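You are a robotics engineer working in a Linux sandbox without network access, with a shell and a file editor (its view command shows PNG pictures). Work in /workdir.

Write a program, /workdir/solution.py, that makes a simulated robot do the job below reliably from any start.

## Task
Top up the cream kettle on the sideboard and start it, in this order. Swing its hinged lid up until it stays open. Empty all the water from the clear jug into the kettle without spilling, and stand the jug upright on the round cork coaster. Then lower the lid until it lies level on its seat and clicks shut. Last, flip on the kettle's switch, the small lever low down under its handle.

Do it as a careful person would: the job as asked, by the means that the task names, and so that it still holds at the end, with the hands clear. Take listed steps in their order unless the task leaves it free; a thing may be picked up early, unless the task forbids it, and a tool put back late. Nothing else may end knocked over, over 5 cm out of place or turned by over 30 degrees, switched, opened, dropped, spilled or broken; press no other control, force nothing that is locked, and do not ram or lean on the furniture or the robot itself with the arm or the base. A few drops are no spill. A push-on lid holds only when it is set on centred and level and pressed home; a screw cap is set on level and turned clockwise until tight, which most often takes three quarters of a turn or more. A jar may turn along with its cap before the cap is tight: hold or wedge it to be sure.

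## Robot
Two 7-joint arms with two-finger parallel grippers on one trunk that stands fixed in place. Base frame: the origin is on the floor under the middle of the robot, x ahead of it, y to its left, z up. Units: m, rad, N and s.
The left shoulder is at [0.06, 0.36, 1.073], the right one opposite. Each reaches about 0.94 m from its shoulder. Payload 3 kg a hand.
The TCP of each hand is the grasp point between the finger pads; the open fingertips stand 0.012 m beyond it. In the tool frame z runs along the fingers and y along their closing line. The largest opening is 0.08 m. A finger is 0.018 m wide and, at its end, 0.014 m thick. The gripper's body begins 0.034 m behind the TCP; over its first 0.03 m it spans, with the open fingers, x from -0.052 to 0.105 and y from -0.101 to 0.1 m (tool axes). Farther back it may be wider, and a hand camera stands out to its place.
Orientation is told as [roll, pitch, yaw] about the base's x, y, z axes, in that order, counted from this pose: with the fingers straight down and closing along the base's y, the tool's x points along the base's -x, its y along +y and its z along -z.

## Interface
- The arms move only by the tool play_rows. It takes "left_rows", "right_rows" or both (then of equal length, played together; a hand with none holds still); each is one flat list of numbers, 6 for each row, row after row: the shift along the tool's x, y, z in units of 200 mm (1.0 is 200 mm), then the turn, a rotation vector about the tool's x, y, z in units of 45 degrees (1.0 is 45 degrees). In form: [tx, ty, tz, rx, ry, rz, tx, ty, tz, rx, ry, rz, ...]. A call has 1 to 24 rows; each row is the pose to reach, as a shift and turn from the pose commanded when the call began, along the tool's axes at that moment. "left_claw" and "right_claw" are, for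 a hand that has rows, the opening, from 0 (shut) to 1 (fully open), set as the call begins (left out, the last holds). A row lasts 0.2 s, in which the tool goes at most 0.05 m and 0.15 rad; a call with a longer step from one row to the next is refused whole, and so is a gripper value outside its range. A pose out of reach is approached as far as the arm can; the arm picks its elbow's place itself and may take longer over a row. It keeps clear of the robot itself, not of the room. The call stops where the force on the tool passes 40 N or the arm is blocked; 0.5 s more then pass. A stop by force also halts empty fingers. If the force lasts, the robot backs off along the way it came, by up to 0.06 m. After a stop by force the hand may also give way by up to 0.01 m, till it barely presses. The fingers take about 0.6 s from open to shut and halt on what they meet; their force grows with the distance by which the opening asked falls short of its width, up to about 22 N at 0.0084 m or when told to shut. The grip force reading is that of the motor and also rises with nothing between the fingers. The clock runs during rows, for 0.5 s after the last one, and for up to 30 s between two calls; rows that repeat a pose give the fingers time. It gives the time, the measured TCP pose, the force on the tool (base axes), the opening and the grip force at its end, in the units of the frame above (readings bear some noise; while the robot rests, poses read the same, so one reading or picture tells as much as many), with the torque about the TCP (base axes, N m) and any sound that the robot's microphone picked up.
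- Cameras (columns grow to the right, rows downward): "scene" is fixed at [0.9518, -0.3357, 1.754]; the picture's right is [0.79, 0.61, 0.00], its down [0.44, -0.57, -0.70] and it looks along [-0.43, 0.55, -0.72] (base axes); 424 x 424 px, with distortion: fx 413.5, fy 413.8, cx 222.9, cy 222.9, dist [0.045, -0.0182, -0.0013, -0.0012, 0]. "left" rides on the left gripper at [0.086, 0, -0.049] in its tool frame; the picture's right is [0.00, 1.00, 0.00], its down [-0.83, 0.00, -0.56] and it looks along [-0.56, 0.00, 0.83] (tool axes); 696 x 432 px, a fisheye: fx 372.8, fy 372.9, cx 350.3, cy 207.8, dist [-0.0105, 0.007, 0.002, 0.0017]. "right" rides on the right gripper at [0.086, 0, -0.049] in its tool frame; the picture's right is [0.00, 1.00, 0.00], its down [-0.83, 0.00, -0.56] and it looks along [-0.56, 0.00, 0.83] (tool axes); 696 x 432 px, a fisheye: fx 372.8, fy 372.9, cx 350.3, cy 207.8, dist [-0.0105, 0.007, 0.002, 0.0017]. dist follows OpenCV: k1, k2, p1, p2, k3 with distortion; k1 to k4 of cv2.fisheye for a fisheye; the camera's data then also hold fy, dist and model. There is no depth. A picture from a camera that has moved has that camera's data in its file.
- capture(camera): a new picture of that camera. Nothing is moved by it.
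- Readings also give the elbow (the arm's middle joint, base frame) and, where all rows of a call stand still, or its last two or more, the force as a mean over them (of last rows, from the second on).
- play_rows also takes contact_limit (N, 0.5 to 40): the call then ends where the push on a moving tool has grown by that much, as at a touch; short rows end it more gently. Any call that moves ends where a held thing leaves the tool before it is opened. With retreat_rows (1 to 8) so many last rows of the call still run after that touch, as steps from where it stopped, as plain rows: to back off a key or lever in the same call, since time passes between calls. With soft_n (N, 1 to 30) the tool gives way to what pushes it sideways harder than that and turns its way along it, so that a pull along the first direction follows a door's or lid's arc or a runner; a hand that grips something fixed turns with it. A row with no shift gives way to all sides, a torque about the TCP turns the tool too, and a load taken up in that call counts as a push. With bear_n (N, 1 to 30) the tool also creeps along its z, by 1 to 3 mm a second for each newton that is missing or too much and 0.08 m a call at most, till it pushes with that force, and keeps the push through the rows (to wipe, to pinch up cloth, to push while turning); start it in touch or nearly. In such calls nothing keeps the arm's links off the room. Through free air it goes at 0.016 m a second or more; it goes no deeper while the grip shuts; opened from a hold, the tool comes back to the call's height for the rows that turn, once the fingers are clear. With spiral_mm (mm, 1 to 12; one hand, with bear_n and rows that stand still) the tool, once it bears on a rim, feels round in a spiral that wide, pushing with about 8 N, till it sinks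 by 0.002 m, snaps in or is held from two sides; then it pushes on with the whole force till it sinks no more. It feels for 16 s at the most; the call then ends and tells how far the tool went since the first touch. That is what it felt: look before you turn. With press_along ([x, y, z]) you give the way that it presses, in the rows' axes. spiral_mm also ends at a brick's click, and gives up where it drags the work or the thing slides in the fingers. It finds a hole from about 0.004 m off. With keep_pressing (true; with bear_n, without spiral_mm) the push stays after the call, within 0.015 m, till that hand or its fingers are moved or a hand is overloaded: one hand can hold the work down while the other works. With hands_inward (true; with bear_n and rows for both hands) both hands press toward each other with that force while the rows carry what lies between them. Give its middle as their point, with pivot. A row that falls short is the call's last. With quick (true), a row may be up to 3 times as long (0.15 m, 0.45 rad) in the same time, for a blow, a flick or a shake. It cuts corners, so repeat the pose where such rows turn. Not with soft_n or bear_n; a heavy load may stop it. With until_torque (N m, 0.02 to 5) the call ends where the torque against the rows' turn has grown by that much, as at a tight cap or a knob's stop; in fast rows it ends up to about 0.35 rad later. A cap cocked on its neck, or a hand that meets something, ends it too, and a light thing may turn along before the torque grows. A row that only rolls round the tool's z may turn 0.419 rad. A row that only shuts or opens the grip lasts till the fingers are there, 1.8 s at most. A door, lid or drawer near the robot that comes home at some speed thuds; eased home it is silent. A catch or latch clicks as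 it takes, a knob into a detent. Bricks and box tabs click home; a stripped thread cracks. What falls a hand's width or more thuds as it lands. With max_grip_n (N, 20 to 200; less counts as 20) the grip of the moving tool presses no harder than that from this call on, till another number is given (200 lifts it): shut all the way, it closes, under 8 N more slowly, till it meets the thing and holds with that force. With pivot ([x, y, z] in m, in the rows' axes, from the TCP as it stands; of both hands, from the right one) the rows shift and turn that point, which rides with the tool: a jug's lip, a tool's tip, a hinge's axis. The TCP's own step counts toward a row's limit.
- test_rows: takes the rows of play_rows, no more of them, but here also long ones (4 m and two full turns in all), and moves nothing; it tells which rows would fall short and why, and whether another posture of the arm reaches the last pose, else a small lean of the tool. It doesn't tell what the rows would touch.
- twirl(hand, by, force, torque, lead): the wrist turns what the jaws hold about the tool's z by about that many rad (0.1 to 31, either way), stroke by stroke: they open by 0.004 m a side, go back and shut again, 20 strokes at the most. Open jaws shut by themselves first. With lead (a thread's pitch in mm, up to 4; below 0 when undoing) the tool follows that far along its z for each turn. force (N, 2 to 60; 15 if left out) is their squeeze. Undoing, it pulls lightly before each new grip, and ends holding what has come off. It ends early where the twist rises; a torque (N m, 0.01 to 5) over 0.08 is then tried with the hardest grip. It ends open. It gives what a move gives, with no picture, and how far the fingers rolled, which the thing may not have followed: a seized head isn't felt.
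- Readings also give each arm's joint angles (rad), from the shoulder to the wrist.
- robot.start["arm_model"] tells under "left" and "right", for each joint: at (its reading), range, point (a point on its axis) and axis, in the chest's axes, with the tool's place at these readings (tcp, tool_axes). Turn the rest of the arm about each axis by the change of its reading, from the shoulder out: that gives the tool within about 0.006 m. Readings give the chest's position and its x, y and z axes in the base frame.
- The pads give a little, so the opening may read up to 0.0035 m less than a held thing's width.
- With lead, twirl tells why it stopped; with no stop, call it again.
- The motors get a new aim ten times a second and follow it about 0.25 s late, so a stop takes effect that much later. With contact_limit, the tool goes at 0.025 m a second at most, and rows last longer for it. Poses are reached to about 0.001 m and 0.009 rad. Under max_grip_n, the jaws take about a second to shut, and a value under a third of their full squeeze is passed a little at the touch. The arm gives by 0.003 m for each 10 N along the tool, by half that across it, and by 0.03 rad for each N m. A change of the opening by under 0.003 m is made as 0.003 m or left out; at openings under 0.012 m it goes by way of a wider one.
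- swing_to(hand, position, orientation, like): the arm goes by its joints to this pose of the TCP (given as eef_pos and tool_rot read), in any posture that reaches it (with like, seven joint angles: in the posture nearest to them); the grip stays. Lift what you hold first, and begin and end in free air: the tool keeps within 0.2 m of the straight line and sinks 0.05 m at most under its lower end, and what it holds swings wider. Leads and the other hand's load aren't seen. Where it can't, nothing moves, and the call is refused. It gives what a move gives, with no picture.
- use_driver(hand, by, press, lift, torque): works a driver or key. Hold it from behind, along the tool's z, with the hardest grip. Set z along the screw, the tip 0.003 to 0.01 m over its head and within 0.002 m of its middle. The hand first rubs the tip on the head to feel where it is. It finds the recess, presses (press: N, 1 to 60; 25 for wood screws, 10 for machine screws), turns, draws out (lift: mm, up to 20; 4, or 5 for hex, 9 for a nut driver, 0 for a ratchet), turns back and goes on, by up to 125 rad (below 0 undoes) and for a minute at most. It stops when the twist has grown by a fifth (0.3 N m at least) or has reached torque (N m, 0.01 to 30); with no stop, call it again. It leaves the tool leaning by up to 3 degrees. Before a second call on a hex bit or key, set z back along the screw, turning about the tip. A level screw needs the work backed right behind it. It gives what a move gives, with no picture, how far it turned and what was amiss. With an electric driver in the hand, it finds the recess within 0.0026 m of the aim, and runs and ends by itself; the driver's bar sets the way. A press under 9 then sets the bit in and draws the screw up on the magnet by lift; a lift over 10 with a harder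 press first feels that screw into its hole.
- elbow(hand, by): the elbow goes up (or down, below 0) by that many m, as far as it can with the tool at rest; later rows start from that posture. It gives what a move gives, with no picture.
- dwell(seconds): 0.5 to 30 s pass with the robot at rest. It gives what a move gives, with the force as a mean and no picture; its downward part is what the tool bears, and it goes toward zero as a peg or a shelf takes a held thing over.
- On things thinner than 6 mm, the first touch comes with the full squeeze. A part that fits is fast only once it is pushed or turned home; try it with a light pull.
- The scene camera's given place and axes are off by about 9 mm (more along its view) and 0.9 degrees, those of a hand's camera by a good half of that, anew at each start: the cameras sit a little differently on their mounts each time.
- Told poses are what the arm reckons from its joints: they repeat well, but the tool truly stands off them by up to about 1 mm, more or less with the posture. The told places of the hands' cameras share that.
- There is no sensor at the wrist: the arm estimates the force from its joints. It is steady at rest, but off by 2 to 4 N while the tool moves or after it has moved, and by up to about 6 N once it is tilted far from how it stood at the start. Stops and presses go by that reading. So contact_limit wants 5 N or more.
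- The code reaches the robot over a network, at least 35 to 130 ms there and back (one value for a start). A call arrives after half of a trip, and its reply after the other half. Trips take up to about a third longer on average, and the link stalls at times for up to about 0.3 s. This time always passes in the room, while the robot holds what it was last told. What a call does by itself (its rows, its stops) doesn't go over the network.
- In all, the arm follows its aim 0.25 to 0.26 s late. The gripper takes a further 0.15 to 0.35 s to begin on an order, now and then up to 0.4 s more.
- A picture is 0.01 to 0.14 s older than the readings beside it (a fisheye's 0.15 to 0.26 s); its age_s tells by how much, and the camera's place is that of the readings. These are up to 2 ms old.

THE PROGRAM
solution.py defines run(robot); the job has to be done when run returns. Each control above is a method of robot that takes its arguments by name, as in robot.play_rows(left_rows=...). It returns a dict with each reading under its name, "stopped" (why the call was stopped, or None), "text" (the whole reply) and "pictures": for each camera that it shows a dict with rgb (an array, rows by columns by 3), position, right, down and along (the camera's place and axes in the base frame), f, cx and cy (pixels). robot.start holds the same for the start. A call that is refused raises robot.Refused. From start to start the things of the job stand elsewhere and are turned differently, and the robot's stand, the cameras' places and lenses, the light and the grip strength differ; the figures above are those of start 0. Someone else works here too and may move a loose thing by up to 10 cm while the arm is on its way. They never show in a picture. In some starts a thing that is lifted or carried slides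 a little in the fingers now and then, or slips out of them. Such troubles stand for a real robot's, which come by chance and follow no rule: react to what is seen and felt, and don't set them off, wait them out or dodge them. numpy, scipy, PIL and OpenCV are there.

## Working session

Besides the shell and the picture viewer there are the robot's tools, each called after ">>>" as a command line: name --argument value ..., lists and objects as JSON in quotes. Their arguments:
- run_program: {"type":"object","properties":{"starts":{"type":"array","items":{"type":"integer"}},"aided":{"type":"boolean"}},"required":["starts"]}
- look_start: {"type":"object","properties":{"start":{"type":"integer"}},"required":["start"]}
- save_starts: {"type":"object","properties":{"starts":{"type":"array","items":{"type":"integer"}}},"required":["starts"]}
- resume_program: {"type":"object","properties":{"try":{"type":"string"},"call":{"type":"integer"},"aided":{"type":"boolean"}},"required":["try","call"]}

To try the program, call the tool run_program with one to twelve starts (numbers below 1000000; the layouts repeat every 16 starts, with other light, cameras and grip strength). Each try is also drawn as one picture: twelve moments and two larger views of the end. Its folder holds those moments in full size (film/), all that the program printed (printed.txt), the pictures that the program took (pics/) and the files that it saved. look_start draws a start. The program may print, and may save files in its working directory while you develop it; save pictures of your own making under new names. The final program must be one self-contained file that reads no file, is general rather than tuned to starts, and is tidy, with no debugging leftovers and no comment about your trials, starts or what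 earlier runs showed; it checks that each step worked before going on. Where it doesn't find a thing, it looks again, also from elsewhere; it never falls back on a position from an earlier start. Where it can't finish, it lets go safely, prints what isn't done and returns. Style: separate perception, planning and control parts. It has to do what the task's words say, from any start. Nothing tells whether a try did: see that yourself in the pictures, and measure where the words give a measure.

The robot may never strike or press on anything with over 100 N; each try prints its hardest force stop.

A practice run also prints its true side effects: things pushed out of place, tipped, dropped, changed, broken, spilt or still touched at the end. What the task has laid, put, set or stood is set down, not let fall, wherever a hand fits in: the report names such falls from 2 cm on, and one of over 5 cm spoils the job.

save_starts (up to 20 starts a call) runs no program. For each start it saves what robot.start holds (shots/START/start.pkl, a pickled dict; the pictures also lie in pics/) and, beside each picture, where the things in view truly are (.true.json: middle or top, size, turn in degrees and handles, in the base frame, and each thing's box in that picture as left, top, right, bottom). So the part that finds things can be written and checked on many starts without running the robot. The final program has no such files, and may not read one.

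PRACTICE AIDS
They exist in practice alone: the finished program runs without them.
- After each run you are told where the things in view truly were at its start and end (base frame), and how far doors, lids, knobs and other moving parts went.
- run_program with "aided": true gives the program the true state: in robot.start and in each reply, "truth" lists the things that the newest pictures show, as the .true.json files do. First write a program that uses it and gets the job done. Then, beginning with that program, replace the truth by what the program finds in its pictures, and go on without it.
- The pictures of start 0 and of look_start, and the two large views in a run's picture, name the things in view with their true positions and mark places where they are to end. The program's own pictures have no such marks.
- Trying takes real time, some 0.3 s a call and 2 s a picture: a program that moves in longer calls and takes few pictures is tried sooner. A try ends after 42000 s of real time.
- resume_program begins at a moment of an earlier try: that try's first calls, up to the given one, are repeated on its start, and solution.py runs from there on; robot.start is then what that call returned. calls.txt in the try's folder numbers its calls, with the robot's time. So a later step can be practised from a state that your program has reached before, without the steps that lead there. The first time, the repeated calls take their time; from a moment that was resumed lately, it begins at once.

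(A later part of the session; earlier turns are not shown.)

```bash
cd /workdir && cat dev/lib.py dev/glue.py dev/e9.py dev/x.sh dev/last.sh dev/pics.py dev/mont.py dev/truth.py
```

```text
import numpy as np, cv2, pickle
from scipy.spatial.transform import Rotation as Rot
np.set_printoptions(suppress=True,precision=3,linewidth=200)
R0=np.diag([-1.,1,-1]); UP=np.array([0,0,1.])
A=lambda *a: np.array(a,float)
def unit(v): v=np.asarray(v,float); return v/np.linalg.norm(v)
def hd(deg): return A(np.cos(np.radians(deg)),np.sin(np.radians(deg)),0)
def rv(v): return Rot.from_rotvec(v).as_matrix()
def rpy2R(r): return Rot.from_euler('xyz',r).as_matrix()@R0
def R2rpy(R): return Rot.from_matrix(R@R0.T).as_euler('xyz')
def frame(z,xh):
    z=unit(z);x=unit(xh-z*(z@xh));return np.column_stack([x,np.cross(z,x),z])
def rod(a,t):
    K=np.array([[0,-a[2],a[1]],[a[2],0,-a[0]],[-a[1],a[0],0]])
    return np.eye(3)+np.sin(t)*K+(1-np.cos(t))*K@K
class Kin:
    def __init__(s,m,chest):
        s.at=np.array(m['at']);s.rng=np.array(m['range']);s.pt=np.array(m['point'])+chest
        s.ax=np.array([unit(a) for a in m['axis']]);s.tcp=np.array(m['tcp'])+chest
        s.R=Rot.from_matrix(np.array(m['tool_axes']).T).as_matrix()
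    def fk(s,q,full=False):
        R=np.eye(3);t=np.zeros(3);P=[];X=[]
        for i in range(7):
            P.append(R@s.pt[i]+t);X.append(R@s.ax[i])
            Ri=rod(s.ax[i],q[i]-s.at[i]);t=t+R@(s.pt[i]-Ri@s.pt[i]);R=R@Ri
        p=R@s.tcp+t
        if full: return p,R@s.R,np.array(P),np.array(X)
        return p,R@s.R
    def ik(s,p,R,q,it=100,mid=0.05):
        q=np.array(q,float);lo,hi=s.rng[:,0]+0.03,s.rng[:,1]-0.03
        for k in range(it):
            pp,RR,P,X=s.fk(q,True)
            e=np.r_[p-pp,0.3*Rot.from_matrix(R@RR.T).as_rotvec()]
            n=np.linalg.norm(e)
            if n<2e-4: break
            J=np.vstack([np.cross(X,pp-P).T,0.3*X.T])
            Ji=J.T@np.linalg.inv(J@J.T+(1e-4+0.02*n)*np.eye(6))
            u=(q-(lo+hi)/2)/((hi-lo)/2)
            dq=Ji@e-(np.eye(7)-Ji@J)@(mid*u**3)*(k<it*0.6)
            q=np.clip(q+dq*min(1,0.4/np.abs(dq).max()),lo,hi)
        return q,n
CAMP=A(0.086,0,-0.049);CAMR=np.column_stack([[0,1,0],unit([-0.826,0,-0.563]),unit([-0.563,0,0.826])])
def view_pose(eye,at,up=UP):
    """tool pose for the camera at eye looking at 'at', picture's up toward up"""
    z=unit(at-eye);d=unit(-up+z*(z@up));Rc=np.column_stack([np.cross(d,z),d,z])
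    R=Rc@CAMR.T
    return eye-R@CAMP,R
class Cam:
    def __init__(s,p):
        s.p=p;s.o=np.array(p['position'],float);s.R=Rot.from_matrix(np.column_stack([p['right'],p['down'],p['along']])).as_matrix()
        s.f=A(p['f'],p['fy']);s.c=A(p['cx'],p['cy']);s.d=np.array(p['dist'],float);s.fish=p['model']=='fisheye';s.rgb=p.get('rgb')
    def proj(s,P):
        X=(np.asarray(P,float)-s.o)@s.R
        if s.fish:
            r=np.hypot(X[...,0],X[...,1])+1e-12;t=np.arctan2(r,X[...,2]);t2=t*t
            td=t*(1+t2*(s.d[0]+t2*(s.d[1]+t2*(s.d[2]+t2*s.d[3]))))
            return X[...,:2]*(td/r)[...,None]*s.f+s.c
        x=X[...,0]/X[...,2];y=X[...,1]/X[...,2];r2=x*x+y*y;k1,k2,p1,p2,k3=s.d
        g=1+r2*(k1+r2*(k2+r2*k3))
        return np.stack([x*g+2*p1*x*y+p2*(r2+2*x*x),y*g+p1*(r2+2*y*y)+2*p2*x*y],-1)*s.f+s.c
    def ray(s,uv):
        uv=np.asarray(uv,float);m=(uv-s.c)/s.f
        if s.fish:
            td=np.linalg.norm(m,axis=-1)+1e-12;t=td.copy()
            for _ in range(8):
                t2=t*t;t=td/(1+t2*(s.d[0]+t2*(s.d[1]+t2*(s.d[2]+t2*s.d[3]))))
            v=np.concatenate([m*(np.sin(t)/td)[...,None],np.cos(t)[...,None]],-1)
        else:
            K=np.array([[s.f[0],0,s.c[0]],[0,s.f[1],s.c[1]],[0,0,1]])
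            m=cv2.undistortPoints(uv.reshape(-1,1,2),K,s.d).reshape(uv.shape)
            v=np.concatenate([m,np.ones(m.shape[:-1]+(1,))],-1);v/=np.linalg.norm(v,axis=-1,keepdims=True)
        return v@s.R.T
    def plane(s,uv,z,n=UP):
        v=s.ray(uv);return s.o+v*((z-s.o@n)/(v@n))[...,None]
def load(f):
    import json
    p=json.load(open(f.replace('.png','.json')));p['rgb']=cv2.imread(f)[...,::-1].copy();return Cam(p)
def tri(cams,uvs):
    M=np.zeros((3,3));b=np.zeros(3)
    for c,u in zip(cams,uvs):
        v=c.ray(A(*u));Q=np.eye(3)-np.outer(v,v);M+=Q;b+=Q@c.o
    return np.linalg.solve(M,b)
MODEL={'left': {'at': [0.09006, -0.43179, 0.11188, 1.62001, 0.05009, 1.95163, 0.21066], 'range': [[-2.86234, 2.86234], [-1.72788, 1.72788], [-2.86234, 2.86234], [0.10472, 3.03687], [-2.86234, 2.86234], [-0.57596, 3.12414], [-3.64774, 2.07694]], 'point': [[0.06, 0.36, 0.0], [0.06, 0.36, 0.0], [-0.0717, 0.3719, 0.287], [0.0016, 0.356, 0.3213], [0.3196, 0.2838, 0.5402], [0.3196, 0.2838, 0.5402], [0.4056, 0.2655, 0.4331]], 'axis': [[0.0, 0.0, -1.0], [0.0899, 0.9959, 0.0], [0.4169, -0.0376, -0.9082], [0.1904, 0.9806, 0.0468], [-0.9082, 0.1941, -0.3707], [0.2088, 0.978, 0.0003], [0.001, -0.0005, 1.0]], 'slides': [False, False, False, False, False, False, False], 'tcp': [0.4055, 0.2656, 0.3331], 'tool_axes': [[-1.0, -0.0002, 0.001], [-0.0002, 1.0, 0.0005], [-0.001, 0.0005, -1.0]]}, 'right': {'at': [0.44663, -0.16232, 0.09338, 1.58825, 0.01501, 1.71374, 0.54245], 'range': [[-2.86234, 2.86234], [-1.72788, 1.72788], [-2.86234, 2.86234], [0.10472, 3.03687], [-2.86234, 2.86234], [-0.57596, 3.12414], [-3.64774, 2.07694]], 'point': [[0.06, -0.36, 0.0], [0.06, -0.36, 0.0], [0.0139, -0.3821, 0.3118], [0.0837, -0.3401, 0.3251], [0.3987, -0.1494, 0.4619], [0.3987, -0.1494, 0.4619], [0.4742,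 -0.1041, 0.355]], 'axis': [[0.0, 0.0, 1.0], [-0.432, 0.9019, 0.0], [-0.1458, -0.0698, 0.9869], [-0.5131, 0.8582, -0.0151], [0.8483, 0.5096, 0.1437], [-0.515, 0.8572, -0.0003], [0.0012, 0.0004, -1.0]], 'slides': [False, False, False, False, False, False, False], 'tcp': [0.4743, -0.104, 0.255], 'tool_axes': [[-1.0, 0.0015, -0.0012], [0.0015, 1.0, 0.0004], [0.0012, 0.0004, -1.0]]}}
class Arm:
    def __init__(s,robot,h='left',model=None):
        s.r=robot;s.h=h;s.take(robot.start);s.cp,s.cR=s.p.copy(),s.R.copy()
        s.kin=Kin((robot.start.get('arm_model') or MODEL)[h],A(0,0,1.073))
    def take(s,d):
        s.d=d;h=s.h
        ex={k:v for k,v in d.items() if not k.startswith(('left_','right_','chest','left joints','right joints')) and k not in('text','pictures','truth','clock','arm_model','stops so far') and v}
        if ex and not getattr(s,'quiet',0): print('   !!',{k[:28]:str(v)[:90*(k[:4]!='stop')] for k,v in ex.items() if k!='stopped'})
        s.p=np.array(d[h+'_eef_pos']);s.R=rpy2R(d[h+'_tool_rot']);s.q=np.array(d[h+'_joint angles'])
        s.F=np.array(d[h+'_wrist_force']);s.T=np.array(d[h+'_wrist_torque']);s.w=d[h+'_grip_width'];s.gf=d[h+'_grasp_force']
        return d
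    def say(s,tag=''):
        extra={k:v for k,v in s.d.items() if not k.startswith(('left','right','chest')) and k not in('text','pictures','truth','clock','arm_model') and v}
        print(tag,'t',s.d['clock'],'p',s.p,'err',np.round((s.p-s.cp)*1e3,1),np.round(np.degrees(Rot.from_matrix(s.R@s.cR.T).magnitude()),1),'F',s.F,'T',s.T,'w',s.w,s.gf,'q',np.round(s.q,2),extra)
    def best(s,p,R,n=12):
        rs=np.random.RandomState(0);out=[]
        for k in range(n):
            q,e=s.kin.ik(p,R,s.q+(k>0)*rs.randn(7)*A(.3,.3,.3,.3,1.2,.8,1.5))
            if e<1e-3:
                m=np.minimum(q-s.kin.rng[:,0],s.kin.rng[:,1]-q).min()
                el=s.kin.fk(q,True)[2][3]
                out.append((np.linalg.norm(q-s.q)*0.1-min(m,0.5)-el[2]*2,k,q))
        return min(out)[2] if out else None
    def swing(s,p,R,like=None):
        if like is None: like=s.best(p,R)
        if like is None: print('no ik',p);return None
        try: d=s.r.swing_to(hand=s.h,position=[float(x) for x in p],orientation=[float(x) for x in R2rpy(R)],like=[float(x) for x in like])
        except s.r.Refused as e: print('refused',e);return None
        s.cp,s.cR=np.array(p),R;s.take(d)
        if d['stopped']: s.cp,s.cR=s.p.copy(),s.R.copy()
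        return d
    def path(s,poses,claw=None,**kw):
        for i in range(0,len(poses),24):
            part=poses[i:i+24];rows=[]
            for p,R in part: rows+=list(s.cR.T@(p-s.cp)/0.2)+list(Rot.from_matrix(s.cR.T@R).as_rotvec()/(np.pi/4))
            a={s.h+'_rows':[float(x) for x in rows],**kw}
            if claw is not None: a[s.h+'_claw']=claw
            d=s.take(s.r.play_rows(**a));s.cp,s.cR=part[-1]
            if d['stopped']:
                s.cp,s.cR=s.p.copy(),s.R.copy();break
        return d
    def line(s,p,R=None,v=0.04,w=0.12,**kw):
        if R is None:R=s.cR
        r=Rot.from_matrix(R@s.cR.T).as_rotvec();n=int(max(1,np.ceil(np.linalg.norm(p-s.cp)/v),np.ceil(np.linalg.norm(r)/w)))
        return s.path([(s.cp+(p-s.cp)*k/n,rv(r*k/n)@s.cR) for k in range(1,n+1)],**kw)
    def grip(s,c,n=1,**kw): return s.path([(s.cp,s.cR)]*n,claw=c,**kw)
def things(d): return {t['name']:t for t in d.get('truth',[])}
def jug(d):
    t=things(d)['water jug'];h=hd(t['yaw']);return np.array(t['centre'])*A(1,1,0)-h*0.025+UP*t['foot_top_z'][0],h
def js(a,tag):
    a.say(tag);t=things(a.d).get('water jug')
    if t: print('    jug',{k:v for k,v in t.items() if k not in('name','box','size')})
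def js(a,tag):
    t=things(a.d).get('water jug')
    ex=(a.d['stopped'] or '')[:70]+' '.join(f'{k}:{v}' for k,v in a.d.items() if 'sound' in k or 'hear' in k)
    print(f"{tag:9s} t{a.d['clock']} p{np.round(a.p,3)} F{a.F} T{a.T} w{a.w} {a.gf} q{np.round(a.q,1)}",(t['centre'],t['yaw'],t['tilt'],t['foot_top_z'][0],'hInTool',np.round(a.R.T@(np.array(t['handles'][0])-a.p)*1e3),'cInTool',np.round(a.R.T@(np.array(t['centre'])-a.p)*1e3)) if t else '',ex)

def js(a,tag):
    t=things(a.d).get('water jug');f=lambda v,n=0:','.join(f'{x:.{n}f}' for x in v)
    print(f"{tag} t{a.d['clock']} p {f(a.p,3)} F {f(a.F)} T {f(a.T,2)} w{a.w} {a.gf} q {f(a.q,1)}",f"| c {f(t['centre'],3)} yaw {t['yaw']} tilt {t['tilt']} z {t['foot_top_z'][0]} h {f(a.R.T@(np.array(t['handles'][0])-a.p)*1e3)} c {f(a.R.T@(np.array(t['centre'])-a.p)*1e3)}" if t else '')
KIN=Kinematics(MODEL['left'],Pose((0,0,1.073)))
def best(poses,qn=None):
    k=KIN;q=k.postures(poses[0],150)
    if not len(q): return -9,None,None
    Q=[q];s=k.slack(q)
    for p in chain(poses,0.04,0.15):
        q,m=k.solve(p,q,4);s=np.minimum(s,np.where(m<1e-3,k.slack(q),-1));Q.append(q)
        B=k.balls(q)
        s=np.where((B[:,2:4,2].min(1)>1.12)&((B[...,2]-k.RADII).min(1)>0.84),s,np.minimum(s,-0.5))
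    i=(np.minimum(s,0.35)-0.02*np.abs(Q[0]-qn).sum(1)).argmax();return s[i],Q[0][i],Q[-1][i]
def go(a,P,**k): return a.line(P.p,P.R,**k)
def ks(a,tag):
    T=things(a.d);f=lambda v,n=0:','.join(f'{x:.{n}f}' for x in v)
    print(f"{tag} t{a.d['clock']} p {f(a.p,3)} e {f((a.p-a.cp)*1e3)} F {f(a.F)} w{a.w} q {f(a.q,1)}",'| lid',T.get('kettle lid',{}).get('now'),'k',T.get('kettle',{}).get('centre'),T.get('kettle',{}).get('yaw'),T.get('kettle',{}).get('tilt'),'sw',T.get('kettle switch',{}).get('now'))
def kpose(d):
    t=things(d)['kettle lid'];y=bearing(t['axis'])+90
    return Pose(np.array(t['pivot'])+heading(y)*0.061-UP*0.215,turn(UP,y))
H=vec(-0.061,0,0.215)
def finger(K,x,z,dip,w=0.08,sg=1,lean=0,y=0):
    t=heading(180,dip);n=heading(180,dip-90)
    R=turn(n,lean)@axes(t,EY*sg)
    return K@Pose(vec(x,y,z)+n*w/2-R[:,2]*0.012,R)
def lidpt(ang,x,z): return H+turn(EY,-ang)@(vec(x,0,z)-H)
def prop(K,p,roll,yaw,sg=1):
    # closed fingers from the room side; the lower tip corner that faces the hinge is put at p
    R=turn(UP,-yaw)@turn(EY,roll)@axes(heading(-90,22),EX*sg)
    c=vec(-0.009*sg,0.014*np.sign(-R[2,1]),0.012)
    return K@Pose(p+EY*0.016-R@c,R)
def lift_path(K,dx,dz,sg=1,top=82):
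    P=[]
    for t in np.r_[np.arange(3,30,1.5),np.arange(30,top+.1,4)]:
        roll=np.interp(t,[3,6,24,50,82],[0,4,35,30,0]);yaw=np.interp(t,[30,82],[0,45])
        x=np.interp(t,[3,20,30,50],[0.0405,0.0405,0.036,0.028]);z=np.interp(t,[3,24,50,82],[0.2082,0.2082,0.2105,0.2105])
        P.append(prop(K,lidpt(t,x,z)+vec(dx,0,dz),roll,yaw,sg))
    return P
def run_path(a,P,**k): return a.path([(p.p,p.R) for p in P],**k)
def knobside(K,ang,psi,dl,sg=1,back=0.003,up=0.005):
    R=axes(heading(180+psi,dl),UP*sg)
    g=Pose(vec(0.0135,0,0.238+up),R).backed(back)
    return K@g.turned(turn(EY,-ang),H)
KN=vec(0.0135,0,0.238)
def kgrip(K,ang,psi,dl,depth,up,sg=1):
    g=Pose(KN+UP*up,axes(heading(180+psi,dl),UP*sg)).backed(depth)
    return K@g.turned(turn(EY,-ang),H)
def kgrip2(K,ang,psi,dl,depth,up):
    R=axes(heading(180+psi,dl),UP)
    g=Pose(KN+R[:,0]*up,R).backed(depth)
    return K@g.turned(turn(EY,-ang),H)
def pry(a,K):
    g=lambda dl:kgrip2(K,0,0,dl,0.002,0.002)
    go(a,g(32).shifted(UP*0.04),claw=0.5);go(a,g(32),v=0.01)
    a.grip(0);T0=a.T.copy();F0=a.F.copy();go(a,g(24),w=0.04)
    G=g(24);c=K(vec(0.064,0,0.215))
    run_path(a,[G.turned(turn(K.R[:,1],t),c) for t in np.arange(0.5,6.1,0.5)])
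    T=things(a.d);print('pried',T['kettle lid']['now'],((K.inv(T['kettle lid']['pivot'])-H)*1e3).round(1),K.R.T@(a.F-F0),K.R.T@(a.T-T0))
    a.grip(0.5);go(a,g(32).shifted(UP*0.04))
def swingfor(a,P,tag=''):
    m,q,q1=best(P,a.q);print(tag,'slack',round(m,2),q.round(1),q1.round(1));a.swing(P[0].p,P[0].R,q)
def pry(a,K):
    g=lambda t,dip:kgrip2(K,t,0,dip-t,0.002,0.002)
    hi=g(0,30).backed(0.06).shifted(UP*0.1)
    swingfor(a,[hi,g(0,30),g(5,17)],'pry')
    go(a,g(0,30).shifted(UP*0.04),claw=0.5);go(a,g(0,30),v=0.01)
    a.grip(0);T0=a.T.copy();F0=a.F.copy();go(a,g(0,24),w=0.04)
    run_path(a,[g(t*4.5,24-6.5*t) for t in np.linspace(0,1,12)])
    T=things(a.d);print('pried',T['kettle lid']['now'],((K.inv(T['kettle lid']['pivot'])-H)*1e3).round(1),(K.R.T@(a.F-F0)).round(1),K.R.T@(a.T-T0))
    a.grip(0.5);go(a,g(0,30).shifted(UP*0.05));go(a,hi)
def openlid(a,K,top=79):
    f=lambda t:kgrip2(K,t,52,np.interp(t,[3,top],[26,-9]),0.006,0.007)
    hi=f(3).backed(0.04).shifted(UP*0.1)
    swingfor(a,[hi]+[f(t) for t in np.linspace(3,top,12)],'open')
    go(a,f(2.8).shifted(UP*0.04),claw=0.5);go(a,f(2.8),v=0.01)
    a.grip(0)
    run_path(a,[f(t) for t in np.linspace(4,top,24)]);ks(a,'top')
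    a.grip(0.5);go(a,Pose(a.cp,a.cR).backed(0.08),v=0.01);a.line(a.cp+K.R[:,0]*0.1);ks(a,'away')
def edgepose(K,ang,w,sg,dip=45,e=0.012,side=-1):
    # the lid's lower front corner lies on the lower finger, e from its tip
    z=heading(180,dip);u=heading(180,dip-90)
    return K@Pose(lidpt(ang,0.043,0.212)+u*w/2+z*(e-0.012),axes(z,EY*sg))
def shutlid(a,K,robot):
    def seq(sg):
        s=edgepose(K,74.5,0.032,sg,e=0.002)
        return [s.backed(0.08),s]+[edgepose(K,t,0.032,sg,e=np.interp(t,[55,74.5],[0.012,0.002])) for t in np.arange(72,51,-2.)],[edgepose(K,t,0.072,sg,e=np.interp(t,[8,16],[0.002,0.012])) for t in np.linspace(40,8,17)]
    sg=max((1,-1),key=lambda s:best(sum(seq(s),[]),a.q)[0]);P,Q=seq(sg)
    swingfor(a,[P[0].backed(0.04)]+P+Q,f'shut{sg}')
    go(a,P[0],claw=0.4);robot.capture(camera='left');go(a,P[1],v=0.01);ks(a,'straddle');robot.capture(camera='left')
    run_path(a,P[2:]);ks(a,'half');a.grip(0.9);ks(a,'wide');run_path(a,Q);ks(a,'low')
    go(a,Q[-1].backed(0.06).shifted(K.R[:,0]*0.02),v=0.005);ks(a,'out')
def press(a,K):
    R=axes(heading(208,55),UP);tip=vec(-0.009,0,0.012)
    f=lambda z:K@Pose(vec(0.0155,0,0.243+z)-R@tip,R)
    hi=f(0.1).shifted(K.R[:,0]*0.05)
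    a.line(a.cp+UP*0.08)
    swingfor(a,[hi,f(0.02),f(-0.01)],'press')
    go(a,f(0.02),claw=0);F0=a.F.copy();go(a,f(0.006),v=0.005)
    for z in np.arange(-0.003,-0.022,-0.003):
        r=go(a,f(z),v=0.001);print(round(z,3),(K.inv(a.p+a.R@tip)*1e3).round(1),(a.F-F0).round(1),things(r)['kettle lid']['now'])
        if r.get('heard'): break
    go(a,hi);ks(a,'pressed')
def switch(a,K,robot):
    R=axes(heading(255,40),UP);tip=vec(-0.009,0,0.012)
    f=lambda z:K@Pose(heading(120)*0.114+UP*(0.042+z)-R@tip,R)
    hi=f(0.3).shifted(K.R[:,1]*0.08+K.R[:,0]*0.08)
    mid=f(0.03).backed(0.06)
    swingfor(a,[hi,mid,f(0.02),f(-0.015)],'switch')
    go(a,mid,claw=0);robot.capture(camera='left');go(a,f(0.015),v=0.01);F0=a.F.copy();o=[]
    for z in np.arange(0.002,-0.0181,-0.002):
        r=go(a,f(z),v=0.002);o.append((z*1e3,(a.F-F0)[2],things(r)['kettle switch']['now'],bool(r.get('heard'))))
        if o[-1][1]>18: break
    print(np.array(o).T.round(1))
    go(a,f(0.015));go(a,mid);robot.capture(camera='left');go(a,hi);ks(a,'switched')
def openlid(a,K,top=78,psi=8,depth=0.006,up=0.009,d1=-26):
    f=lambda t:kgrip2(K,t,psi,np.interp(t,[3,top],[26,d1]),depth,up)
    go(a,f(2.8).shifted(UP*0.04),claw=0.5);go(a,f(2.8),v=0.01)
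    a.grip(0)
    run_path(a,[f(t) for t in np.linspace(4,top,24)]);ks(a,'top')
    a.grip(0.5);go(a,Pose(a.cp+a.cR[:,0]*0.008,a.cR));go(a,Pose(a.cp,a.cR).backed(0.06),v=0.01);a.line(a.cp+K.R[:,0]*0.1);ks(a,'away')
def edgepose(K,ang,rho,w,sg,dip=50):
    z=heading(180,dip);u=heading(180,dip-90)
    return K@Pose(lidpt(ang,rho-0.061,0.212)+u*w/2-z*0.012,axes(z,EY*sg))
def shutlid(a,K,robot):
    def seq(sg):
        s=edgepose(K,77,0.075,0.033,sg)
        return [s.backed(0.06),s]+[edgepose(K,t,np.interp(t,[50,60,77],[0.09,0.082,0.075]),0.033,sg) for t in np.linspace(75,50,12)],[edgepose(K,t,np.interp(t,[7,14],[0.101,0.092]),0.072,sg,np.interp(t,[14,37],[45,50])) for t in np.linspace(37,7,16)]
    sg=max((1,-1),key=lambda s:best(sum(seq(s),[]),a.q)[0]);P,Q=seq(sg)
    swingfor(a,[P[0].backed(0.06)]+P+Q,f'shut{sg}')
    go(a,P[0],claw=0.033/0.08);robot.capture(camera='left');go(a,P[1],v=0.01);robot.capture(camera='left')
    run_path(a,P[2:]);ks(a,'half');a.grip(0.9);ks(a,'wide');run_path(a,Q);ks(a,'low')
    go(a,Q[-1].backed(0.06).shifted(K.R[:,0]*0.02),v=0.005);ks(a,'out')
def ks(a,tag):
    T=things(a.d);print(tag,a.F,a.w,'lid',T['kettle lid']['now'],T['kettle']['centre'][:2],T['kettle']['yaw'],T['kettle']['tilt'])
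def park(robot,K):
    r=Arm(robot,'right');p,R=view_pose(K(vec(-0.22,0.36,0.42)),K(vec(0.1,0,0.2)));r.swing(p,R);return r
def openlid(a,K,top=78,psi=50,depth=0.0065,up=0.0045,d1=-7):
    f=lambda t:kgrip2(K,t,psi,np.interp(t,[3,top],[16,d1]),depth,up)
    hi=f(3).backed(0.06).shifted(UP*0.1)
    swingfor(a,[hi]+[f(t) for t in np.linspace(3,top,12)],'open')
    go(a,f(2.8).shifted(UP*0.04),claw=0.5);go(a,f(2.8),v=0.01)
    a.grip(0)
    run_path(a,[f(t) for t in np.linspace(4,top,24)]);ks(a,'top')
    a.grip(0.5);go(a,Pose(a.cp,a.cR).backed(0.07),v=0.01);a.line(a.cp+K.R[:,0]*0.15+K.R[:,1]*0.03);ks(a,'away')
def park(robot,K):
    r=Arm(robot,'right');p,R=view_pose(K(vec(-0.15,0.34,0.38)),K(vec(0.08,0,0.2)));r.swing(p,R);return r
def jpose(d):
    J,h=jug(d);return Pose(J,turn(UP,bearing(h)))
def jj(a,tag,K):
    t=things(a.d).get('water jug');f=lambda v,n=0:','.join(f'{x:.{n}f}' for x in v)
    print(f"{tag} F {f(a.F)} w{a.w}",f"c {f(K.inv(t['centre'])*1e3)} yaw {t['yaw']} tilt {t['tilt']} z {t['foot_top_z'][0]} h {f(a.R.T@(np.array(t['handles'][0])-a.p)*1e3)} c {f(a.R.T@(np.array(t['centre'])-a.p)*1e3)}" if t else '',{k:v for k,v in t.items() if k not in('name','box','size','centre','yaw','tilt','foot_top_z','handles')} or '')
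def carry(a,K,goal):
    J=jpose(a.d);opts=[]
    for side in (1,-1):
      for sg in (1,-1):
        G=Pose((0,side*0.0475,0.187),axes(-UP,EX*sg))
        P=[(J@G).shifted(UP*0.16),J@G,(J@G).shifted(UP*0.025)]+[j@G for j in chain([J.shifted(UP*0.025),goal.shifted(UP*0.025)],0.015,0.08)]+[goal@G,(goal@G).shifted(UP*0.16)]
        opts.append((best(P,a.q)[0],len(opts),P))
    P=max(opts)[2];swingfor(a,P,'carry')
    go(a,P[1].shifted(UP*0.06),claw=0.5);a.r.capture(camera='left');go(a,P[1],v=0.01);a.grip(0);go(a,P[2],v=0.005);run_path(a,P[3:-2]);jj(a,'carried',K);a.r.capture(camera='left')
    go(a,P[-2].shifted(UP*0.002),v=0.004);jj(a,'down',K);a.grip(0.5);go(a,P[-1]);jj(a,'free',K)
LOOP=Pose((0.103,0,0.12),turn(EY,10)@turn(UP,-13)@turn(EX,8)@axes(-EY,UP)).backed(0.002)
LIP=vec(-0.062,0,0.21)
def pour(a,K,robot):
    J=jpose(a.d);g=J@LOOP;pre=g.backed(0.08);hi=pre.shifted(UP*0.25)
    def hand(t):
        sag=np.interp(t,[23,49,65,110],[23,9,2,0]);inhand=Pose().turned(turn(UP,-10)@turn(EY,-sag),LOOP.p)
        R=turn(UP,-10)@turn(EY,-t);z=np.interp(t,[23,45,70,90,112],[0.30,0.29,0.255,0.242,0.24]);x=np.interp(t,[23,45,60,112],[0.09,0.04,0.022,0.025])
        return K@Pose(heading(-10)*x+UP*z-R@LIP,R)@inhand.inv@LOOP
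    T=[hand(t) for t in np.r_[np.arange(23,65,3),np.arange(65,112,1.)]]
    swingfor(a,[hi,pre,g,g.shifted(UP*0.08)]+T[::4],'pour')
    go(a,pre,claw=0.42);robot.capture(camera='left');go(a,g,v=0.01);robot.capture(camera='left');a.grip(0);jj(a,'gripped',K)
    go(a,g.shifted(UP*0.08),v=0.008);jj(a,'lifted',K);go(a,T[0],v=0.015)
    for part in (T[:8],T[8:15],T[15:25],T[25:35],T[35:45],T[45:]):
        run_path(a,part);jj(a,'pour',K);robot.capture(camera='right');robot.capture(camera='left')
    robot.dwell(seconds=3);robot.capture(camera='right');robot.capture(camera='scene')
    run_path(a,T[:14:-4]+T[14::-1]);go(a,g.shifted(UP*0.08),v=0.015);jj(a,'back',K)
    for z in (0.04,0.02,0):
        go(a,g.shifted(UP*z),v=0.005);jj(a,z,K)
    a.grip(0.42);jj(a,'open',K);go(a,pre,v=0.01);go(a,hi);jj(a,'free',K)
def run(robot):
    a=Arm(robot);K=kpose(robot.start);park(robot,K);out=[]
    V=[((0.04,0,0.42),(0,0,0.2),-EX),((0.0,0.05,0.42),(0,0,0.2),-EY),((0.10,0.25,0.36),(0,0,0.11),UP),((0.18,0.14,0.42),(0,0,0.14),EY),((0.2,-0.04,0.46),(0,0,0.14),-EY),
       ((0.27,0.11,0.54),(0.3,0.03,0.2),-EY),((0.46,0.13,0.54),(0.4,0.03,0.2),-EY)]
    J=K.inv(jpose(robot.start).p)
    V+=[(J+vec(0,0.07,0.42),J+UP*0.2,-EY)]
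    for eye,at,up in V:
        p,R=view_pose(K(eye),K(at),K.R@up);m,q,_=best([Pose(p,R),Pose(p,R)],a.q);print(round(m,2),end=' ')
        if m>0 and a.swing(p,R,q):
            robot.dwell(seconds=0.5);out.append(robot.capture(camera='left')['pictures']['left'])
        else: out.append(None)
    r=robot.capture(camera='right');s=robot.capture(camera='scene')
    pickle.dump(dict(left=out,right=r['pictures']['right'],scene=s['pictures']['scene'],start=robot.start,truth={**things(r),**things(s)}),open('data.pkl','wb'))
cd /workdir; cat dev/lib.py src/a_head.py src/d_kin.py dev/glue.py dev/$1.py > solution.py
#!/bin/bash
cut -c1-${1:-300} $(ls -d /workdir/runs/* | tail -1)/printed.txt | sed 's/array//g; s/  */ /g'
import sys,glob,os;sys.path.insert(0,'/workdir/dev')
from mont import *
run=sorted(glob.glob('/workdir/runs/'+(sys.argv[1] if len(sys.argv)>1 else '')+'*'))[-1]
fs=[f for f in sorted(glob.glob(run+'/pics/*.png')) if '/000_' not in f]
if len(sys.argv)>2: fs=eval('fs['+sys.argv[2]+']')
sc=float(sys.argv[3]) if len(sys.argv)>3 else 0.7
mont(fs,int(sys.argv[4]) if len(sys.argv)>4 else 3,'/workdir/dev/a.png',sc,[os.path.basename(f)[:-4] for f in fs])
import cv2,numpy as np,sys
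def mont(files,cols,out,scale=1.0,labels=None):
    ims=[cv2.imread(f) if isinstance(f,str) else f for f in files]
    ims=[cv2.resize(i,None,fx=scale,fy=scale,interpolation=cv2.INTER_AREA if scale<1 else cv2.INTER_CUBIC) for i in ims]
    h=max(i.shape[0] for i in ims);w=max(i.shape[1] for i in ims)
    rows=(len(ims)+cols-1)//cols
    M=np.zeros((rows*h,cols*w,3),np.uint8)
    for k,i in enumerate(ims):
        i=i.copy()
        cv2.putText(i,str(labels[k] if labels else k),(4,16),0,0.55,(0,0,255),2)
        M[k//cols*h:k//cols*h+i.shape[0],k%cols*w:k%cols*w+i.shape[1]]=i
    cv2.imwrite(out,M)
import json,glob,numpy as np
def truth(i):
    T={}
    for f in glob.glob(f'/workdir/shots/{i}/pics/*.true.json'):
        for t in json.load(open(f))['things']: T[t['name']]=t
    return T
if __name__=='__main__':
  for n in ['kettle','kettle lid','kettle switch','water jug','coaster']:
    print(n)
    for i in range(16):
        t=dict(truth(i).get(n,{}));t.pop('box',0);t.pop('name',0)
        print(i,' '.join(f'{k}={v}' for k,v in t.items()).replace(', ',','))
  print(set(k for i in range(16) for k in truth(i)))
```

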